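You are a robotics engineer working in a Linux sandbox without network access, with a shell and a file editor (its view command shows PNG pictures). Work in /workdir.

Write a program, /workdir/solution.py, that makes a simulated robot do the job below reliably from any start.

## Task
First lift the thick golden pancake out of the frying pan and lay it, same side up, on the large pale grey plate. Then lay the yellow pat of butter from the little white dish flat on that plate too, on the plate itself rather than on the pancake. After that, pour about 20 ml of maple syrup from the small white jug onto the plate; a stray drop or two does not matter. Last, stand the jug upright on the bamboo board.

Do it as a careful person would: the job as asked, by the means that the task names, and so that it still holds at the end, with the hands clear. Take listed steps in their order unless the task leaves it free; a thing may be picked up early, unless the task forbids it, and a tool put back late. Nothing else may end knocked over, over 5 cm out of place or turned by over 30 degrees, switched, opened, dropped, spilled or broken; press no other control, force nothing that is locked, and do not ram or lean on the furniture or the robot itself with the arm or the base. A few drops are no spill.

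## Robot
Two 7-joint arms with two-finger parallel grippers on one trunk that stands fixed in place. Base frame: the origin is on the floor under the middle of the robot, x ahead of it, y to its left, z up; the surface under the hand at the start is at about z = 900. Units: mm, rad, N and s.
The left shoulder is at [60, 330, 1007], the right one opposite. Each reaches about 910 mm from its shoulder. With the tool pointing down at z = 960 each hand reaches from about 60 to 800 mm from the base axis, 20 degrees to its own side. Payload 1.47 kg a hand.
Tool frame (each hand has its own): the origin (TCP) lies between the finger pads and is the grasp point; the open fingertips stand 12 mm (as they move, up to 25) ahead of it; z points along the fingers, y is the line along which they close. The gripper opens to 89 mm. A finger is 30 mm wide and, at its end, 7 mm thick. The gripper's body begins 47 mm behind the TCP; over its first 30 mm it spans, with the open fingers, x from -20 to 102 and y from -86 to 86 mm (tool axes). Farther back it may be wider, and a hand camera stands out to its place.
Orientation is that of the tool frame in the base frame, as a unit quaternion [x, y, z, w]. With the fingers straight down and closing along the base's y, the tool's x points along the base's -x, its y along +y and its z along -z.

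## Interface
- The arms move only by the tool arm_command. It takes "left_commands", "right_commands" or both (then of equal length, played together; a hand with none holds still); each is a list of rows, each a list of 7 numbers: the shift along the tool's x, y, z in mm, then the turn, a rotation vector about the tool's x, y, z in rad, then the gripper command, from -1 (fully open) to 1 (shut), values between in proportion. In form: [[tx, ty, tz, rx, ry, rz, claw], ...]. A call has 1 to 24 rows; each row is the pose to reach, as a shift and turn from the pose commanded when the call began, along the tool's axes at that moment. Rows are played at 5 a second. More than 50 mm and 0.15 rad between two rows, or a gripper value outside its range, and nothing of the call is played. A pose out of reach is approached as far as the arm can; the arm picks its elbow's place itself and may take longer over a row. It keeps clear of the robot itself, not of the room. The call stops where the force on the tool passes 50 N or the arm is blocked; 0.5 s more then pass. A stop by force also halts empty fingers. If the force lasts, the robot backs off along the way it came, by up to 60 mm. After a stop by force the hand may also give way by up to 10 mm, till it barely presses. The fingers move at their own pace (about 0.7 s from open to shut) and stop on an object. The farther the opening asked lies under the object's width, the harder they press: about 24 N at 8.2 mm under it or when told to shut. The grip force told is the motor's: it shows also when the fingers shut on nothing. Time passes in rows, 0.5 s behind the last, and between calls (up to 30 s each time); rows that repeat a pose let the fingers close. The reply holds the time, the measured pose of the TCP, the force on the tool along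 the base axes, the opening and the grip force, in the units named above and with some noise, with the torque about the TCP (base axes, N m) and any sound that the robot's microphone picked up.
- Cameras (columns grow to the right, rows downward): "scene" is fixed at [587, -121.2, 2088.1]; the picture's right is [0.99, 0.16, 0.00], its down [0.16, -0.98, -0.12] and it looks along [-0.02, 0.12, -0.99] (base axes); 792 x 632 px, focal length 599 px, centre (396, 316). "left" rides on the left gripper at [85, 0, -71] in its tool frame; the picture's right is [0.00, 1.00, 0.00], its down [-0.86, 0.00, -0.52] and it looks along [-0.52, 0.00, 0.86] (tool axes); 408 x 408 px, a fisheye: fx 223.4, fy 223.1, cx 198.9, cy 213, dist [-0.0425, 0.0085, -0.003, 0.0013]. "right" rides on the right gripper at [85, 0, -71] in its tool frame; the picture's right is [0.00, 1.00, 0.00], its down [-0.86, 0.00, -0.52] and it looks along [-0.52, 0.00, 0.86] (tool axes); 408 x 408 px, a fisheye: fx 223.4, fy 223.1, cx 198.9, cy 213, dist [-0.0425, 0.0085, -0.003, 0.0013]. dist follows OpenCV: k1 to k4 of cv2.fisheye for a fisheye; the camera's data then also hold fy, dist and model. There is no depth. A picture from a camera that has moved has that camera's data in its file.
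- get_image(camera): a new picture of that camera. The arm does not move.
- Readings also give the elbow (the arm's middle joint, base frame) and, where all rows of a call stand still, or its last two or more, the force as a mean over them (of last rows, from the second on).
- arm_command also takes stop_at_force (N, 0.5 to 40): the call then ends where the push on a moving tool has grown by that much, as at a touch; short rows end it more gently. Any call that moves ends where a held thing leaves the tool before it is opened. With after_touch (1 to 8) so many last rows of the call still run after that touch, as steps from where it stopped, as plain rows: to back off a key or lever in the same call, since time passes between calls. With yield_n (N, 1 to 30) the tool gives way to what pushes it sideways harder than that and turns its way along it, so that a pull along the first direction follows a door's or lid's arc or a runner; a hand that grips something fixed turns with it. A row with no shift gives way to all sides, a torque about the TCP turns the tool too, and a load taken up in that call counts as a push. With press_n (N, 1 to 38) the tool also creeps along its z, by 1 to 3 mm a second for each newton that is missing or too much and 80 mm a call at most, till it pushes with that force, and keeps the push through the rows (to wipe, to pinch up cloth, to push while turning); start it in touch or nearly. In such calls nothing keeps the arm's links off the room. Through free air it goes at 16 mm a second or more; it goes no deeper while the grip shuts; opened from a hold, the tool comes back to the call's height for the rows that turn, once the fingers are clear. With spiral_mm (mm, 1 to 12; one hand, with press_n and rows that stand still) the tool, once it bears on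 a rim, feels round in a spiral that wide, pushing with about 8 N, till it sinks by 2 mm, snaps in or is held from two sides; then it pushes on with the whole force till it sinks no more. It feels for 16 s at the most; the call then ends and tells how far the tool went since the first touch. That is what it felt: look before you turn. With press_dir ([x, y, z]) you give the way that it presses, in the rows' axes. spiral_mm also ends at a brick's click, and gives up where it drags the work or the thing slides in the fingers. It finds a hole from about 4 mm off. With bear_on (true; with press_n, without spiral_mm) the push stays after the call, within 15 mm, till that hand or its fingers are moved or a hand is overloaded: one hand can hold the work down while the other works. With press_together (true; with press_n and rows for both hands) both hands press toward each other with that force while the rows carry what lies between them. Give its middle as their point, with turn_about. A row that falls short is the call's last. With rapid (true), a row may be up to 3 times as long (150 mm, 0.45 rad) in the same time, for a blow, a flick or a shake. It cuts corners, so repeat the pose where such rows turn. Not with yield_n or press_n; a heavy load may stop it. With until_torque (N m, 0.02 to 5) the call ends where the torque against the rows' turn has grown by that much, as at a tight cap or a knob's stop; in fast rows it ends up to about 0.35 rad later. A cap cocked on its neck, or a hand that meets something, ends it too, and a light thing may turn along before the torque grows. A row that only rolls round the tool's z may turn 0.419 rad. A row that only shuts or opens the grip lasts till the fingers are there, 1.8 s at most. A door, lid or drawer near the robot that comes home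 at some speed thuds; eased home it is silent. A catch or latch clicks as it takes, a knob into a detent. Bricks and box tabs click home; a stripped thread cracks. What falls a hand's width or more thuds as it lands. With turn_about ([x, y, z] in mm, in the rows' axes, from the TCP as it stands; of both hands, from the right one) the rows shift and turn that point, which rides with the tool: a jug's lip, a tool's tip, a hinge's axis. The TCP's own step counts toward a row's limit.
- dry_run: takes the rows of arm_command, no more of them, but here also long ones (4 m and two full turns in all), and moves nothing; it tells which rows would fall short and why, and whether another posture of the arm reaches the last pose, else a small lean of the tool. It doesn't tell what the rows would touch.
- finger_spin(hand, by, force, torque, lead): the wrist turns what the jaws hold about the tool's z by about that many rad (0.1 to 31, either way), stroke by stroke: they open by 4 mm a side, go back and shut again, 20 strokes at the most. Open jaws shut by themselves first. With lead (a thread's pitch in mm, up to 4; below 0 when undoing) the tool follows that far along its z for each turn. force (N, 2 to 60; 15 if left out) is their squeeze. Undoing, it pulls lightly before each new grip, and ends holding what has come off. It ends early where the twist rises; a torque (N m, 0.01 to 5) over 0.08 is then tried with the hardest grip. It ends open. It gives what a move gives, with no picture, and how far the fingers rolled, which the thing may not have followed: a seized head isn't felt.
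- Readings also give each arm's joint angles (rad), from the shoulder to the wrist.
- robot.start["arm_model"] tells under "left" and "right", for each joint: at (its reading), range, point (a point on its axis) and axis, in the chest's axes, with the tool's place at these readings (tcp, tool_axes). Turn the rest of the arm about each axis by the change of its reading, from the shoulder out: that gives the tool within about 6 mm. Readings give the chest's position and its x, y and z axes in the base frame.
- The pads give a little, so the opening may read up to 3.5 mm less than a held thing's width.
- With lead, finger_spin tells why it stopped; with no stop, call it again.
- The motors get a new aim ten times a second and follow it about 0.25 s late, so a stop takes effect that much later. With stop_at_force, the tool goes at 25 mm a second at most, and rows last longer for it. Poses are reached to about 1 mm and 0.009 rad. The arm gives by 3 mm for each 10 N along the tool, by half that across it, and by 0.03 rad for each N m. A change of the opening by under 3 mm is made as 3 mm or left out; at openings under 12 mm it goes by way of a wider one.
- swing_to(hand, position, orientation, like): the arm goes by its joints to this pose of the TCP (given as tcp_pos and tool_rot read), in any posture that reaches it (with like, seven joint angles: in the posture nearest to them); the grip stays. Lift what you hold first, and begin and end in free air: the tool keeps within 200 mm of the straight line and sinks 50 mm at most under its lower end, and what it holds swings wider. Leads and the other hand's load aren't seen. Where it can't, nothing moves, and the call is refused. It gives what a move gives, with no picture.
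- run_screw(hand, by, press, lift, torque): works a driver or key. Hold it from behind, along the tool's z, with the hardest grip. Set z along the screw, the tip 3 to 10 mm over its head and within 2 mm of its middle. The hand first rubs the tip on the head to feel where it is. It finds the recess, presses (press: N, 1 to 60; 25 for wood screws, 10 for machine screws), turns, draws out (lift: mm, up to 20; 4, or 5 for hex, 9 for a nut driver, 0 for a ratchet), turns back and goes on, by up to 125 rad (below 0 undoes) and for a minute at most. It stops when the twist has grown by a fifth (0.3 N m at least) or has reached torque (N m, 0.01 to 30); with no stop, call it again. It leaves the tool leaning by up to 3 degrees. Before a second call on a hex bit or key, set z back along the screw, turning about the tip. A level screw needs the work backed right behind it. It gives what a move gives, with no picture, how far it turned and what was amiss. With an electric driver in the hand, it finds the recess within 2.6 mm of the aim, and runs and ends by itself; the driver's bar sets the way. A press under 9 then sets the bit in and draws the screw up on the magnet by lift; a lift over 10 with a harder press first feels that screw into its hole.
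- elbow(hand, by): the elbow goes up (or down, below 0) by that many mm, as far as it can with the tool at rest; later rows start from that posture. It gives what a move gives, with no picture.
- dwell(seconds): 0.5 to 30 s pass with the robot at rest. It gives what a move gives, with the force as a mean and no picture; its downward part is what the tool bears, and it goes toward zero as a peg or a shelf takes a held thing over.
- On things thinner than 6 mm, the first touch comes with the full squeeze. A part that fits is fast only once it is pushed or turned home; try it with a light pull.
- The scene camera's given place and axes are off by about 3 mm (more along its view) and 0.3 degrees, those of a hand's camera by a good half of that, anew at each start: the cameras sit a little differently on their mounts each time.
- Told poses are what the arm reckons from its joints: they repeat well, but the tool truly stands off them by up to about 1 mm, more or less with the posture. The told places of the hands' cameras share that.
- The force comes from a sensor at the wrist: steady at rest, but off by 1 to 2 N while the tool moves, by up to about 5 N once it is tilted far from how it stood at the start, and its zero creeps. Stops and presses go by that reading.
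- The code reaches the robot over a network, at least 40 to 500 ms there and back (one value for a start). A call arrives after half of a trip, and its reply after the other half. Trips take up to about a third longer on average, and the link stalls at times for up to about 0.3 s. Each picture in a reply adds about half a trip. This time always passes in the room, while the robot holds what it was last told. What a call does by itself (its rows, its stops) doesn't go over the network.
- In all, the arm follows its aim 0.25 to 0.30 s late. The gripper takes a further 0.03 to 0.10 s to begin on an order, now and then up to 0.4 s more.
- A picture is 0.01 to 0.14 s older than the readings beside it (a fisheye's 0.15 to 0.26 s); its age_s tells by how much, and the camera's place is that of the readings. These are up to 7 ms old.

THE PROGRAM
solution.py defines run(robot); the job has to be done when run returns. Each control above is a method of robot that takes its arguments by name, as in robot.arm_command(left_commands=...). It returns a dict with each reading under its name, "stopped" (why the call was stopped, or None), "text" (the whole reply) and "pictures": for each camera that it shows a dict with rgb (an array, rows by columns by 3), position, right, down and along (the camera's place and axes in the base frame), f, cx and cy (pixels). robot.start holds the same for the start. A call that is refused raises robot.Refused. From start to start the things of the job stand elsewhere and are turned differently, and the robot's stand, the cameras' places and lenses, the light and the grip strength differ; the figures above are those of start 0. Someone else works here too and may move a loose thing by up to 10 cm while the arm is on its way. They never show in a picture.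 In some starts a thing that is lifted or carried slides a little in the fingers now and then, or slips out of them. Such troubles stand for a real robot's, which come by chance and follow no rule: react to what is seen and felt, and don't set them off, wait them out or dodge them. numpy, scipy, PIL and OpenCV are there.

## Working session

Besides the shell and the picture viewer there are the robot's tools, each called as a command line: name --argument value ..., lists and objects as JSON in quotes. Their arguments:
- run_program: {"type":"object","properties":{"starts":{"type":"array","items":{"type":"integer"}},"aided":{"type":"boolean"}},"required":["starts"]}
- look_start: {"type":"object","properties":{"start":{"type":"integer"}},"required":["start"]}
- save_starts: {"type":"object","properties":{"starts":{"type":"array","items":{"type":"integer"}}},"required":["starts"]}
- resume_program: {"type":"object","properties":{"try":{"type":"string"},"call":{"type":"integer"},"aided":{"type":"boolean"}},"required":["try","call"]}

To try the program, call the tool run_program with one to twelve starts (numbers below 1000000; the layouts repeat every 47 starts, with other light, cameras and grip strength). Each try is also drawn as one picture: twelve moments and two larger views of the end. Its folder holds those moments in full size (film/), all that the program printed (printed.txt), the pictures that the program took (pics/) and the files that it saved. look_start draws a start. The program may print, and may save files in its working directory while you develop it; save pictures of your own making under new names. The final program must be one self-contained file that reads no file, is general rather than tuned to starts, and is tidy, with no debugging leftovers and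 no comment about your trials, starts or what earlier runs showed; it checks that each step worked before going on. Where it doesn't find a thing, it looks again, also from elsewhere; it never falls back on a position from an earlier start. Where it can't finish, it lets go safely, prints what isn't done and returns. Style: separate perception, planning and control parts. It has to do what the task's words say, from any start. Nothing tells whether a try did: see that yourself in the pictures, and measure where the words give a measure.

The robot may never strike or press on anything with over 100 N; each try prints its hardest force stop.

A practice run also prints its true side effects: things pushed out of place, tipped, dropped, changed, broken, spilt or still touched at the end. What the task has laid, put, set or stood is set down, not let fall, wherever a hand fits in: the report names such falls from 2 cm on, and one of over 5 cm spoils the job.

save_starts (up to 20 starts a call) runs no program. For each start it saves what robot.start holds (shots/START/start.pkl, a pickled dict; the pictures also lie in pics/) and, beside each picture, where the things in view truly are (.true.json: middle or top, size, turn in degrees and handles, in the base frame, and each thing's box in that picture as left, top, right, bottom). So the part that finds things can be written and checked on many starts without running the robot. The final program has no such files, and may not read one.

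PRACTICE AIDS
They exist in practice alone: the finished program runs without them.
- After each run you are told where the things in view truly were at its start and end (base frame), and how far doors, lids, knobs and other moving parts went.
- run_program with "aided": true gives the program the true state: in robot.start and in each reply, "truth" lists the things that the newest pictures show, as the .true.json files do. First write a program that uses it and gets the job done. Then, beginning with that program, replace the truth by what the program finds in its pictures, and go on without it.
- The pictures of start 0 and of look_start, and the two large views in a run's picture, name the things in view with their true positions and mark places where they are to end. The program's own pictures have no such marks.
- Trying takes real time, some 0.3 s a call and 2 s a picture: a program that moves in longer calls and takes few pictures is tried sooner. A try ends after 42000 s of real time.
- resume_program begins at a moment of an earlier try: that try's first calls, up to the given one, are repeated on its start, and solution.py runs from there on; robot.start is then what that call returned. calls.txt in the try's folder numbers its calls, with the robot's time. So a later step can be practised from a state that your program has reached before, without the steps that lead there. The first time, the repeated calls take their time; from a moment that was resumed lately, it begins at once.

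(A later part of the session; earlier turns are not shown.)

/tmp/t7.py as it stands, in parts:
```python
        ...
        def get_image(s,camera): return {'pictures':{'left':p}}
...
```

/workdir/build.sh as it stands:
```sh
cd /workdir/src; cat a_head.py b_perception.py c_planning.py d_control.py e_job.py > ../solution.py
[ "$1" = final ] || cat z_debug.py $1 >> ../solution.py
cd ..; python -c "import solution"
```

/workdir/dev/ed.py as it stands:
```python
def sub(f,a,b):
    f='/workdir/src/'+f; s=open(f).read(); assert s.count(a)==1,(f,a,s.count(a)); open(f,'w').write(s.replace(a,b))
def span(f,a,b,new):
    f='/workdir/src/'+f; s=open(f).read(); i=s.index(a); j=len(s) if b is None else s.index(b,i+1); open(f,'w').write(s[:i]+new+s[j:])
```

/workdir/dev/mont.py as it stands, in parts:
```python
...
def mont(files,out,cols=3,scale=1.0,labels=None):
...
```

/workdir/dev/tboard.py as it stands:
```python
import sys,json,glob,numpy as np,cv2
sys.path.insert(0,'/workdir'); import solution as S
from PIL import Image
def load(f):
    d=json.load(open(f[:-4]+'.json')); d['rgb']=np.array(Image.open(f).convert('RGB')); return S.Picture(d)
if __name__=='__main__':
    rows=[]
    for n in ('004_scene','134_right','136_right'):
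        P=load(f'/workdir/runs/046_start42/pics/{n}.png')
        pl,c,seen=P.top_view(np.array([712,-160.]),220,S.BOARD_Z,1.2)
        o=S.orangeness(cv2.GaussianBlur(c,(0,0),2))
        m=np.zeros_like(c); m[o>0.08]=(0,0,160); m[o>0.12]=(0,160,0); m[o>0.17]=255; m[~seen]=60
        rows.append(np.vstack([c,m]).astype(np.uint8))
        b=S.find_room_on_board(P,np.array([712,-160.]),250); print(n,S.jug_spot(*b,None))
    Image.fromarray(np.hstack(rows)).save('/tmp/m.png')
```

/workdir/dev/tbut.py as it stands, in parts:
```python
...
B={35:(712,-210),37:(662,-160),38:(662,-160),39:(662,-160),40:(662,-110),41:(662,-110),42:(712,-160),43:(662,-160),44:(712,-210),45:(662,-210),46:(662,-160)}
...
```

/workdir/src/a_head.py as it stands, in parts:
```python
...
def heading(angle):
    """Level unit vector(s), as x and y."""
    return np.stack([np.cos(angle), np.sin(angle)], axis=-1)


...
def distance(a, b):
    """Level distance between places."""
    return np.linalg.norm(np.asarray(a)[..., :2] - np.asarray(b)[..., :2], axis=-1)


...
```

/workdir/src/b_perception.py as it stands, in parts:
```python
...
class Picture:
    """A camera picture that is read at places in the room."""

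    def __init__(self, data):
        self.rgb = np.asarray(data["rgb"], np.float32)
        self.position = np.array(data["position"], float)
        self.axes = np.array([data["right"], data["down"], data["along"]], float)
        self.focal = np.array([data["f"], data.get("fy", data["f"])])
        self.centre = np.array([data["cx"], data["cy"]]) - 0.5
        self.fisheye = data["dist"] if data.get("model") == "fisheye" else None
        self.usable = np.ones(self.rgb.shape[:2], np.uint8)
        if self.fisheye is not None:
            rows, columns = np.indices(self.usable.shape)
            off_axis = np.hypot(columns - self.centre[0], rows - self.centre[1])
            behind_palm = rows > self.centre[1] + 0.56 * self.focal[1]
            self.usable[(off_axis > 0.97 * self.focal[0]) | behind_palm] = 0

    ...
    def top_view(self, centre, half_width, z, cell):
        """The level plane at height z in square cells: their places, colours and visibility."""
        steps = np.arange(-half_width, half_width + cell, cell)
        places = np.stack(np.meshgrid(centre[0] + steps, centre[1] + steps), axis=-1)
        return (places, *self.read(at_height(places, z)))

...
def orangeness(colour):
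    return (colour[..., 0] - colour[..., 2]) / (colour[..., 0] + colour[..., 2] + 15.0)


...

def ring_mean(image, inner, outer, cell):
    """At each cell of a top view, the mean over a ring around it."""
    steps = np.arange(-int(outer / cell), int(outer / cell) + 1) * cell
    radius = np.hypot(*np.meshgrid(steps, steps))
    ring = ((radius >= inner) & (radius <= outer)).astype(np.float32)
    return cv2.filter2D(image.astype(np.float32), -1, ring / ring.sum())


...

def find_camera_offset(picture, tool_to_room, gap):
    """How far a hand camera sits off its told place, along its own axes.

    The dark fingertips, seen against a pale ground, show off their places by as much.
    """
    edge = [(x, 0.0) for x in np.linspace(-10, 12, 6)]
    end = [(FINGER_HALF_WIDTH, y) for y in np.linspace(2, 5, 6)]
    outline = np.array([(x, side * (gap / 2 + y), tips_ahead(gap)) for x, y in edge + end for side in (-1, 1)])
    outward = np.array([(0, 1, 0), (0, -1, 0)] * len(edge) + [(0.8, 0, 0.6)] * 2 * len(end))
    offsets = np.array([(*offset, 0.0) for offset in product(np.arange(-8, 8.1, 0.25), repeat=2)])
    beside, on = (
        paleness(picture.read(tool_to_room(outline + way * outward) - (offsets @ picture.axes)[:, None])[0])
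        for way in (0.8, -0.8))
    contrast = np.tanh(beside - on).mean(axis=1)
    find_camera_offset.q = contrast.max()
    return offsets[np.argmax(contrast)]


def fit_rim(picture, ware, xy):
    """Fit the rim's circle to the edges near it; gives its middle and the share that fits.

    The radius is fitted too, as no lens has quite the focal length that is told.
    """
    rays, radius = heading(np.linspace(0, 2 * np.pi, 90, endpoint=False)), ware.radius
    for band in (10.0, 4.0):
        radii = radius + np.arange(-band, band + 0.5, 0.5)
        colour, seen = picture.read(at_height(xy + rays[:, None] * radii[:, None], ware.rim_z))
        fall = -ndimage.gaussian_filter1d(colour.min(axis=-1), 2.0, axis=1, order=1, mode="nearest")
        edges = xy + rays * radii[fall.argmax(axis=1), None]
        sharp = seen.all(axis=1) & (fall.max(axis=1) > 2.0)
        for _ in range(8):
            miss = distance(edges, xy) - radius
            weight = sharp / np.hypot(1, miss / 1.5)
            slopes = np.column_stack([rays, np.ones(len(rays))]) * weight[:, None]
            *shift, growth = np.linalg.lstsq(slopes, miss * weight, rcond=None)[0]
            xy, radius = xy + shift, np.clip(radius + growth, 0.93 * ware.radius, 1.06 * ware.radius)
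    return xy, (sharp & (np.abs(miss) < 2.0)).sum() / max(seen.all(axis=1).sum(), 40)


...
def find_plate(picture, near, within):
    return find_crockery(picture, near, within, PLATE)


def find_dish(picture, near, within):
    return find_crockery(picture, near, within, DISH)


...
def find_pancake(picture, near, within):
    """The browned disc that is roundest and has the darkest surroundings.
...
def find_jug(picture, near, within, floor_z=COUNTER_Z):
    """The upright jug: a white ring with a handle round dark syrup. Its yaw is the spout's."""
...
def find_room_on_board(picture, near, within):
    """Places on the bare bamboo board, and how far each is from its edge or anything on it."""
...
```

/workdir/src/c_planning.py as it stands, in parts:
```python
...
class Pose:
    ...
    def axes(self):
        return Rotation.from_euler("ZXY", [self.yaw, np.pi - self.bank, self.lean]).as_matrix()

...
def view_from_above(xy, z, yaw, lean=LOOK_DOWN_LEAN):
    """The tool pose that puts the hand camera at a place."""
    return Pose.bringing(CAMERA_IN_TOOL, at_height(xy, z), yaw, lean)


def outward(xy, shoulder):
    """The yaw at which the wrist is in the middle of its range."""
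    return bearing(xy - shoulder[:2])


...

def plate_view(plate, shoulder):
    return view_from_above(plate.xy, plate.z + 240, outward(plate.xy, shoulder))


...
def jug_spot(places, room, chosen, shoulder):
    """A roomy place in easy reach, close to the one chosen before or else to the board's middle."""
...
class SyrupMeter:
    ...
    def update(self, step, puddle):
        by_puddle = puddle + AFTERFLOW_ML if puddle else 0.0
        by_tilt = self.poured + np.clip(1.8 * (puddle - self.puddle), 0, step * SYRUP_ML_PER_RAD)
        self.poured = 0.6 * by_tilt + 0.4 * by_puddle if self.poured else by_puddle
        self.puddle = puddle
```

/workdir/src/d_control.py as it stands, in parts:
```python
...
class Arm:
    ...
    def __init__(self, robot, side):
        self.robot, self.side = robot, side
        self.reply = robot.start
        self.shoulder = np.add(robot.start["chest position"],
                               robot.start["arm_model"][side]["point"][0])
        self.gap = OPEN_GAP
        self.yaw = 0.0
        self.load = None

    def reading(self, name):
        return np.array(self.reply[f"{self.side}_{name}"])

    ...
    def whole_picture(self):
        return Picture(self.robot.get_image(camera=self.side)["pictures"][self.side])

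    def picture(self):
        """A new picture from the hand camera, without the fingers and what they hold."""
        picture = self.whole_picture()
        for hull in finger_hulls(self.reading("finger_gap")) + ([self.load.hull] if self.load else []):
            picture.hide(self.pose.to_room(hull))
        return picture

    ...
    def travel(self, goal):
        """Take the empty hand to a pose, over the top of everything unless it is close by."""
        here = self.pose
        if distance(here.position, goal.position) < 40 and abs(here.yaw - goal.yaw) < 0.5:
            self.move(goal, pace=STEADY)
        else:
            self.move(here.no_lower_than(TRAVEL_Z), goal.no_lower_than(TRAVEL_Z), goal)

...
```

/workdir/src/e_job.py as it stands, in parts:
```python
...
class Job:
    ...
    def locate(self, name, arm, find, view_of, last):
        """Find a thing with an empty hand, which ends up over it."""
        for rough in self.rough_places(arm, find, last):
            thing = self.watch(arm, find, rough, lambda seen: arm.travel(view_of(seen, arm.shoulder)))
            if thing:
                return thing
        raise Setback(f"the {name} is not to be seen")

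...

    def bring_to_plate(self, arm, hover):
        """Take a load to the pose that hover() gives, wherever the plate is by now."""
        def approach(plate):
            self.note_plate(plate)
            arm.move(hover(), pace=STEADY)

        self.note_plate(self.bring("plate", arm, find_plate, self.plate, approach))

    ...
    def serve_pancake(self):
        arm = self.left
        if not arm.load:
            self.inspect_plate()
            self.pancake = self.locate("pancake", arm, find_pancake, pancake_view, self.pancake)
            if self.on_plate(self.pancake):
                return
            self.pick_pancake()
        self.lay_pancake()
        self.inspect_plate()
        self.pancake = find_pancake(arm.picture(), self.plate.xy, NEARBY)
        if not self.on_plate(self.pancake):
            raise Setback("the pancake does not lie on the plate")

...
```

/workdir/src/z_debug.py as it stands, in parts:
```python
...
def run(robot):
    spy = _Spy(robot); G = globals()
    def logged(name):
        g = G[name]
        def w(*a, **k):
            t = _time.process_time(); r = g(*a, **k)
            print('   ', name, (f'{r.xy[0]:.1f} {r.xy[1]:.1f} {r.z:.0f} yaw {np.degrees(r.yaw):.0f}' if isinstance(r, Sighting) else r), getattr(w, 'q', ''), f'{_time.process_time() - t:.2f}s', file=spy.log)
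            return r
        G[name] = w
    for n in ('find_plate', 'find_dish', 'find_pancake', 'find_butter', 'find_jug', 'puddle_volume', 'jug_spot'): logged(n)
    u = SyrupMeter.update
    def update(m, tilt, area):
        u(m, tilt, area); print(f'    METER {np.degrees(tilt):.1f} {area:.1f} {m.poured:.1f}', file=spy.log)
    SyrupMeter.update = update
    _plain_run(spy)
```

save_starts --starts '[20062,20063,20064,20065,20066,20067,20068,20069,20070,20071,20072,20073,20074,20075,20076,20077,20078,20079,20080,20081]'

```text
shots/20062: start.pkl, pics/000_scene.true.json, pics/000_right.true.json, pics/000_left.true.json
shots/20063: start.pkl, pics/000_scene.true.json, pics/000_right.true.json, pics/000_left.true.json
shots/20064: start.pkl, pics/000_scene.true.json, pics/000_right.true.json, pics/000_left.true.json
shots/20065: start.pkl, pics/000_scene.true.json, pics/000_right.true.json, pics/000_left.true.json
shots/20066: start.pkl, pics/000_scene.true.json, pics/000_right.true.json, pics/000_left.true.json
shots/20067: start.pkl, pics/000_scene.true.json, pics/000_right.true.json, pics/000_left.true.json
shots/20068: start.pkl, pics/000_scene.true.json, pics/000_right.true.json, pics/000_left.true.json
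shots/20069: start.pkl, pics/000_scene.true.json, pics/000_right.true.json, pics/000_left.true.json
shots/20070: start.pkl, pics/000_scene.true.json, pics/000_right.true.json, pics/000_left.true.json
shots/20071: start.pkl, pics/000_scene.true.json, pics/000_right.true.json, pics/000_left.true.json
shots/20072: start.pkl, pics/000_scene.true.json, pics/000_right.true.json, pics/000_left.true.json
shots/20073: start.pkl, pics/000_scene.true.json, pics/000_right.true.json, pics/000_left.true.json
shots/20074: start.pkl, pics/000_scene.true.json, pics/000_right.true.json, pics/000_left.true.json
shots/20075: start.pkl, pics/000_scene.true.json, pics/000_right.true.json, pics/000_left.true.json
shots/20076: start.pkl, pics/000_scene.true.json, pics/000_right.true.json, pics/000_left.true.json
shots/20077: start.pkl, pics/000_scene.true.json, pics/000_right.true.json, pics/000_left.true.json
shots/20078: start.pkl, pics/000_scene.true.json, pics/000_right.true.json, pics/000_left.true.json
shots/20079: start.pkl, pics/000_scene.true.json, pics/000_right.true.json, pics/000_left.true.json
shots/20080: start.pkl, pics/000_scene.true.json, pics/000_right.true.json, pics/000_left.true.json
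shots/20081: start.pkl, pics/000_scene.true.json, pics/000_right.true.json, pics/000_left.true.json
```

save_starts --starts '[20082,20083,20084,20085,20086,20087,20088,20089,20090,20091,20092,20093,20094,20095,20096,20097,20098,20099,20100,20101]'

```text
shots/20082: start.pkl, pics/000_scene.true.json, pics/000_right.true.json, pics/000_left.true.json
shots/20083: start.pkl, pics/000_scene.true.json, pics/000_right.true.json, pics/000_left.true.json
shots/20084: start.pkl, pics/000_scene.true.json, pics/000_right.true.json, pics/000_left.true.json
shots/20085: start.pkl, pics/000_scene.true.json, pics/000_right.true.json, pics/000_left.true.json
shots/20086: start.pkl, pics/000_scene.true.json, pics/000_right.true.json, pics/000_left.true.json
shots/20087: start.pkl, pics/000_scene.true.json, pics/000_right.true.json, pics/000_left.true.json
shots/20088: start.pkl, pics/000_scene.true.json, pics/000_right.true.json, pics/000_left.true.json
shots/20089: start.pkl, pics/000_scene.true.json, pics/000_right.true.json, pics/000_left.true.json
shots/20090: start.pkl, pics/000_scene.true.json, pics/000_right.true.json, pics/000_left.true.json
shots/20091: start.pkl, pics/000_scene.true.json, pics/000_right.true.json, pics/000_left.true.json
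shots/20092: start.pkl, pics/000_scene.true.json, pics/000_right.true.json, pics/000_left.true.json
shots/20093: start.pkl, pics/000_scene.true.json, pics/000_right.true.json, pics/000_left.true.json
shots/20094: start.pkl, pics/000_scene.true.json, pics/000_right.true.json, pics/000_left.true.json
shots/20095: start.pkl, pics/000_scene.true.json, pics/000_right.true.json, pics/000_left.true.json
shots/20096: start.pkl, pics/000_scene.true.json, pics/000_right.true.json, pics/000_left.true.json
shots/20097: start.pkl, pics/000_scene.true.json, pics/000_right.true.json, pics/000_left.true.json
shots/20098: start.pkl, pics/000_scene.true.json, pics/000_right.true.json, pics/000_left.true.json
shots/20099: start.pkl, pics/000_scene.true.json, pics/000_right.true.json, pics/000_left.true.json
shots/20100: start.pkl, pics/000_scene.true.json, pics/000_right.true.json, pics/000_left.true.json
shots/20101: start.pkl, pics/000_scene.true.json, pics/000_right.true.json, pics/000_left.true.json
```

```bash
cd /workdir; nproc; cat dev/mont.py; cat > dev/tall.py <<'E'
import sys,os,pickle; sys.path.insert(0,'/workdir/dev')
from tboard import *
from multiprocessing import Pool
def T_(s,cam='scene'):
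    T={}
    for t in json.load(open(f'/workdir/shots/{s}/pics/000_{cam}.true.json'))['things']: T.setdefault(t['name'],{}).update(t)
    return T
L=np.array([60,330.])*[1,.6]+[400,0]; Rr=L*[1,-1]
def one(s):
    T=T_(s); P=load(f'/workdir/shots/{s}/pics/000_scene.png'); out={}
    def err(f,n,off=None):
        if n not in T or 'centre' not in T[n]: return 'hid'
        c=np.array(T[n]['centre'][:2])
        if off: c=c+13*S.heading(np.radians(T[n]['yaw'])+np.pi)
        return None if f is None else int(S.distance(f.xy,c))
    out['plate']=err(S.find_plate(P,L,520),'serving plate'); out['dish']=err(S.find_dish(P,L,520),'butter pat')
    out['cake']=err(S.find_pancake(P,L,520),'golden pancake'); out['jug']=err(S.find_jug(P,Rr,520),'syrup jug',1)
    b=S.find_room_on_board(P,Rr,520); sp=b and S.jug_spot(*b,None,np.array([60,-330,1007.]))
    c=np.array((T['bamboo board'].get('centre') or T['bamboo board'].get('top'))[:2]); out['board']=sp and (0 if (np.abs(sp.xy-c)<[100,170]).all() else 999)
    pl,col,seen=P.top_view(np.array([550,100.]),400,900,5); 
    return s,out,(col.min(-1)>245).mean(),np.median(col.mean(-1)),np.median(S.orangeness(col))
if __name__=='__main__':
    R=Pool().map(one,sorted(int(s) for s in os.listdir('/workdir/shots') if int(s)>=20000))
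    for k in R[0][1]:
        print(k,'hid',sum(r[1][k]=='hid' for r in R),'bad',[(r[0]-20000,r[1][k]) for r in R if r[1][k]!='hid' and (r[1][k] is None or r[1][k]>20)])
    for i,n in ((2,'blown'),(3,'median'),(4,'tint')):
        o=sorted(R,key=lambda r:r[i]); print(n,[(r[0]-20000,round(float(r[i]),2)) for r in o[:4]+o[-6:]])
E
python dev/tall.py
```

```text
2
import sys,cv2,numpy as np
def mont(files,out,cols=3,scale=1.0,labels=None):
    ims=[]
    for i,f in enumerate(files):
        im=cv2.imread(f) if isinstance(f,str) else f
        if scale!=1: im=cv2.resize(im,None,fx=scale,fy=scale,interpolation=cv2.INTER_AREA if scale<1 else cv2.INTER_CUBIC)
        im=im.copy()
        l=labels[i] if labels else (f[-28:] if isinstance(f,str) else str(i))
        cv2.putText(im,str(l),(4,14),0,0.45,(0,255,0),1)
        ims.append(im)
    h=max(i.shape[0] for i in ims);w=max(i.shape[1] for i in ims)
    rows=(len(ims)+cols-1)//cols
    M=np.zeros((rows*h,cols*w,3),np.uint8)
    for i,im in enumerate(ims):
        M[i//cols*h:i//cols*h+im.shape[0],i%cols*w:i%cols*w+im.shape[1]]=im
    cv2.imwrite(out,M)
if __name__=='__main__':
    mont(sys.argv[4:],sys.argv[1],int(sys.argv[2]),float(sys.argv[3]))
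plate hid 0 bad []
dish hid 0 bad [(32, 439)]
cake hid 0 bad [(1, None), (22, None)]
jug hid 0 bad [(1, None), (18, None), (42, None), (43, None), (67, None)]
board hid 0 bad [(24, 999)]
blown [(6, 0.0), (8, 0.0), (10, 0.0), (14, 0.0), (101, 0.03), (26, 0.04), (12, 0.04), (89, 0.04), (94, 0.1), (1, 0.15)]
median [(0, 76.79), (8, 78.26), (71, 84.35), (51, 86.86), (27, 143.8), (29, 149.5), (89, 151.19), (53, 155.47), (94, 162.98), (1, 204.46)]
tint [(99, -0.04), (18, -0.01), (50, -0.0), (26, 0.0), (98, 0.1), (95, 0.11), (71, 0.11), (36, 0.11), (63, 0.14), (22, 0.21)]
```

```bash
cd /workdir; python - <<'E'
import sys; sys.path.insert(0,'dev')
from mont import *
ss=[1,22,24,32,18,42,43,67,94]
mont([cv2.imread(f'shots/{20000+s}/pics/000_scene.png')[40:600,200:620] for s in ss],'/tmp/m.png',5,0.72,ss)
E
```

```text
(no output)
```

View /tmp/m.png

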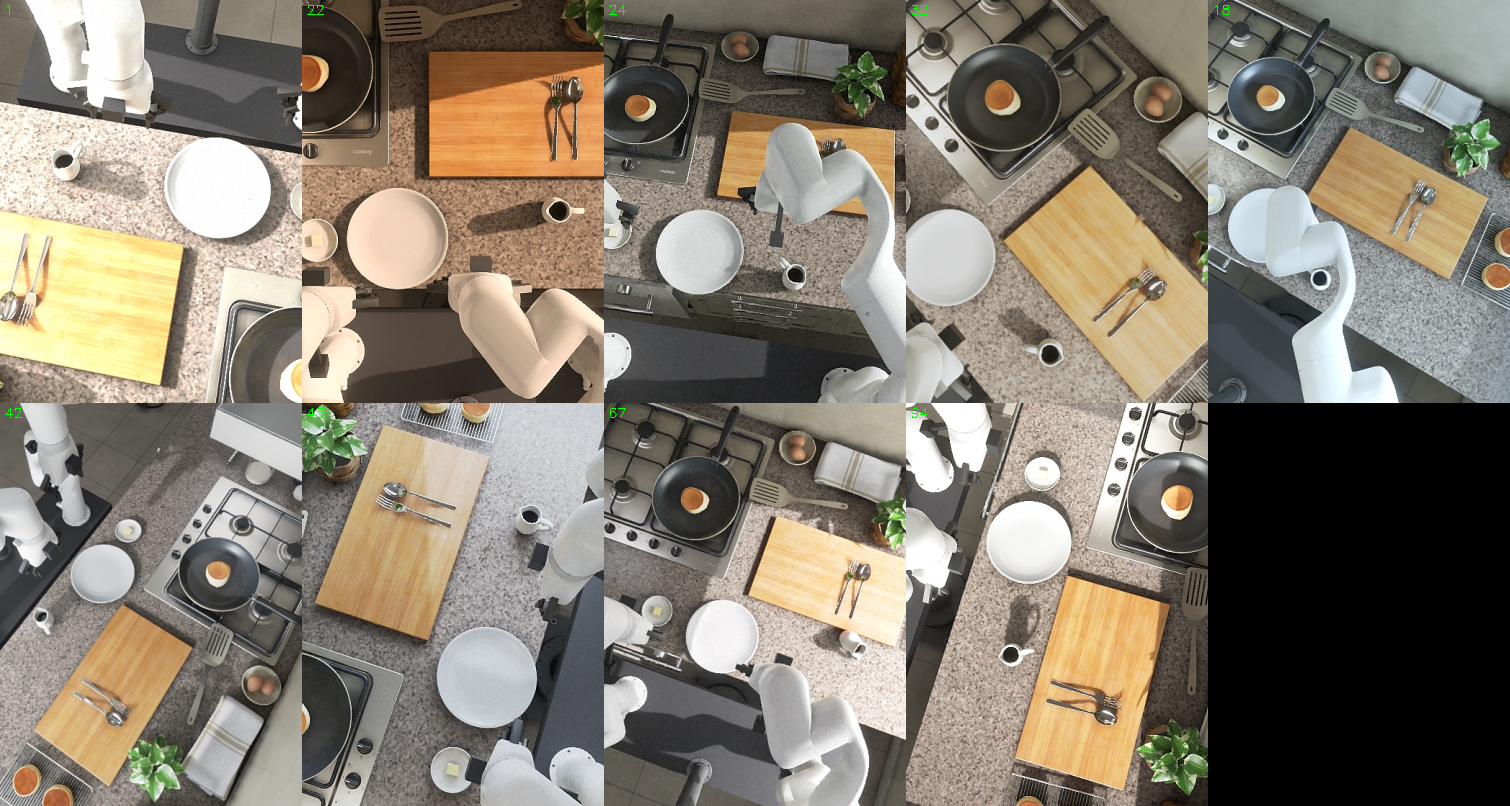

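```bash
cd /workdir; cp solution.py /tmp/sol_nowb.py; cat > /tmp/e2.py <<'E'
import sys; sys.path.insert(0,'/workdir/dev')
from ed import *
span('b_perception.py','def find_camera_offset(','def fit_rim','''def camera_offset(pictures, sightings):
    """How far a camera sits off its told place, along its pictures' right and down.

    That is what makes two differently turned views from above disagree on a thing's place.
    """
    first, second = (picture.axes[:2, :2].T for picture in pictures)
    return np.linalg.solve(first - second, sightings[1].xy - sightings[0].xy)


''')
sub('b_perception.py','''    def __init__(self, data):
        self.rgb = np.asarray(data["rgb"], np.float32)
        self.position = np.array(data["position"], float)
        self.axes = np.array([data["right"], data["down"], data["along"]], float)
''','''    def __init__(self, data, offset=(0.0, 0.0)):
        self.rgb = white_balanced(np.asarray(data["rgb"], np.float32))
        self.axes = np.array([data["right"], data["down"], data["along"]], float)
        self.position = data["position"] + offset @ self.axes[:2]
''')
sub('b_perception.py','''def ring_mean(''','''def white_balanced(rgb):
    """The picture without its colour cast: the less orange half of a kitchen is about grey."""
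    lit = rgb[(rgb.min(axis=-1) > 25) & (rgb.max(axis=-1) < 250)]
    if len(lit) == 0:
        return rgb
    plain = lit[orangeness(lit) <= np.median(orangeness(lit))]
    return rgb / np.median(plain / plain.mean(axis=1, keepdims=True), axis=0)


def ring_mean(''')
sub('c_planning.py','''def plate_view(plate, shoulder):
    return view_from_above(plate.xy, plate.z + 240, outward(plate.xy, shoulder))''','''def plate_view(plate, shoulder, turn=0.0):
    return view_from_above(plate.xy, plate.z + 240, outward(plate.xy, shoulder) + turn)''')
sub('d_control.py','''        self.load = None

    def reading''','''        self.load = None
        self.camera_offset = np.zeros(2)

    def reading''')
sub('d_control.py','''        return Picture(self.robot.get_image(camera=self.side)["pictures"][self.side])''','''        data = self.robot.get_image(camera=self.side)["pictures"][self.side]
        return Picture(data, self.camera_offset)''')
sub('e_job.py','''    def bring_to_plate(''','''    def true_up_camera(self):
        """Measure how the left camera sits on its mount, by the plate as seen from two sides."""
        arm, pictures = self.left, []
        for turn in (0.0, -np.pi / 2):
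            arm.travel(plate_view(self.plate, arm.shoulder, turn))
            pictures.append(arm.picture())
        plates = [find_plate(picture, self.plate.xy, 15) for picture in pictures]
        if all(plates) and np.linalg.norm(offset := camera_offset(pictures, plates)) < 9:
            arm.camera_offset += offset

    def bring_to_plate(''')
sub('e_job.py','''        if not arm.load:
            self.butter = self.locate(''','''        if not arm.load:
            self.true_up_camera()
            self.butter = self.locate(''')
sub('z_debug.py',"'puddle_volume', 'jug_spot')","'puddle_volume', 'jug_spot', 'camera_offset')")
E
python /tmp/e2.py; bash build.sh final; python dev/tall.py; cat > /tmp/p2.py <<'E'
import sys; sys.path.insert(0,'/workdir/dev')
from tboard import *
for d in ['047_start9076','045_start56','046_start42','047_start1004','046_start38']:
    for cam in ('scene','left','right'):
        G=[]
        for f in sorted(glob.glob(f'/workdir/runs/{d}/pics/*_{cam}.png')):
            r=np.array(Image.open(f).convert('RGB')).astype(np.float32); g=r.sum((0,1))/S.white_balanced(r).sum((0,1)); G.append((g[0]-g[2])/2)
        print(d,cam,np.round(np.percentile(G,[0,25,50,75,100]),2), np.round(G[-5:],2))
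E
python /tmp/p2.py
```

```text
plate hid 0 bad []
dish hid 0 bad [(32, 439)]
cake hid 0 bad [(1, None)]
jug hid 0 bad [(1, None), (15, None), (18, None), (42, None), (43, None), (67, None)]
board hid 0 bad [(24, 999)]
blown [(3, 0.0), (5, 0.0), (6, 0.0), (8, 0.0), (68, 0.02), (12, 0.02), (89, 0.03), (101, 0.03), (26, 0.04), (1, 0.09)]
median [(0, 76.68), (8, 78.23), (71, 83.59), (51, 86.42), (27, 143.64), (29, 149.27), (89, 151.12), (53, 155.29), (94, 162.57), (1, 204.07)]
tint [(99, 0.02), (65, 0.02), (48, 0.02), (68, 0.02), (100, 0.06), (28, 0.06), (22, 0.06), (36, 0.06), (24, 0.06), (8, 0.07)]
047_start9076 scene [0.05 0.05 0.05 0.05 0.06] [0.05 0.05 0.05 0.05 0.05]
047_start9076 left [0.02 0.02 0.04 0.05 0.06] [0.02 0.05 0.06 0.05 0.03]
047_start9076 right [-0.01 -0.01 -0.01 -0.01 -0.01] [-0.01]
045_start56 scene [0. 0. 0. 0. 0.] [0. 0.]
045_start56 left [0.01 0.01 0.01 0.02 0.03] [0.01 0.01 0.01 0.01 0.01]
045_start56 right [-0.02 -0.02 -0.02 -0.02  0.04] [-0.02 -0.02  0.01  0.01  0.04]
046_start42 scene [0.04 0.04 0.04 0.04 0.05] [0.05 0.04 0.04]
046_start42 left [0.01 0.02 0.02 0.03 0.05] [0.02 0.01 0.02 0.02 0.02]
046_start42 right [-0.01 -0.01 -0.    0.06  0.08] [0.07 0.08 0.08 0.07 0.07]
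047_start1004 scene [0.05 0.05 0.05 0.05 0.05] [0.05 0.05]
047_start1004 left [0.01 0.01 0.02 0.02 0.05] [0.01 0.01 0.02 0.02 0.02]
047_start1004 right [-0.05 -0.05 -0.05 -0.04  0.01] [-0.05 -0.05  0.    0.    0.01]
046_start38 scene [0.04 0.04 0.04 0.04 0.04] [0.04 0.04]
046_start38 left [-0.04 -0.03 -0.03 -0.03 -0.01] [-0.04 -0.04 -0.03 -0.03 -0.03]
046_start38 right [-0.04 -0.04 -0.04 -0.02  0.01] [-0.04 -0.03  0.    0.01  0.01]
```

```bash
cd /workdir; cat > /tmp/e3.py <<'E'
import sys; sys.path.insert(0,'/workdir/dev')
from ed import *
span('b_perception.py','def white_balanced(','def ring_mean','''def white_balanced(rgb):
    """The picture with only a mild colour cast left; its less orange half is taken to be grey."""
    lit = rgb[(rgb.min(axis=-1) > 25) & (rgb.max(axis=-1) < 250)]
    if len(lit) == 0:
        return rgb
    grey = lit[orangeness(lit) <= np.median(orangeness(lit))]
    cast = np.median(grey / grey.mean(axis=1, keepdims=True), axis=0)
    return rgb * np.clip(cast, 0.95, 1.05) / cast


''')
E
python /tmp/e3.py; bash build.sh final; python dev/tall.py | head -5; cat > /tmp/p3.py <<'E'
import sys; sys.path.insert(0,'/workdir/dev'); sys.path.insert(0,'/tmp')
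from tbut import *
import sol_nowb as O
def lo(f):
    d=json.load(open(f[:-4]+'.json')); d['rgb']=np.array(Image.open(f).convert('RGB')); return O.Picture(d)
sh=np.array([60,-330,1007.]); n=0
for d in sorted(glob.glob('/workdir/runs/04[4-7]*')):
    s=int(d.split('start')[1]); c=np.array(B[s%47],float)
    for f in sorted(glob.glob(d+'/pics/*_right.png'))[-3:-1]:
        a=O.find_room_on_board(lo(f),c+[-20,60],130); b=S.find_room_on_board(load(f),c+[-20,60],130); n+=1
        if a is None or b is None or abs(len(a[0])/len(b[0])-1)>0.05: print(f[14:],a and (len(a[0]),a[1].max()),b and (len(b[0]),b[1].max()))
print(n)
E
python /tmp/p3.py; bash build.sh
```

```text
plate hid 0 bad []
dish hid 0 bad [(32, 439)]
cake hid 0 bad [(1, None)]
jug hid 0 bad [(1, None), (18, None), (42, None), (43, None), (67, None)]
board hid 0 bad [(24, 999)]
046_start42/pics/177_right.png (5422, np.float64(56.36488268416781)) (4337, np.float64(45.0))
58
```

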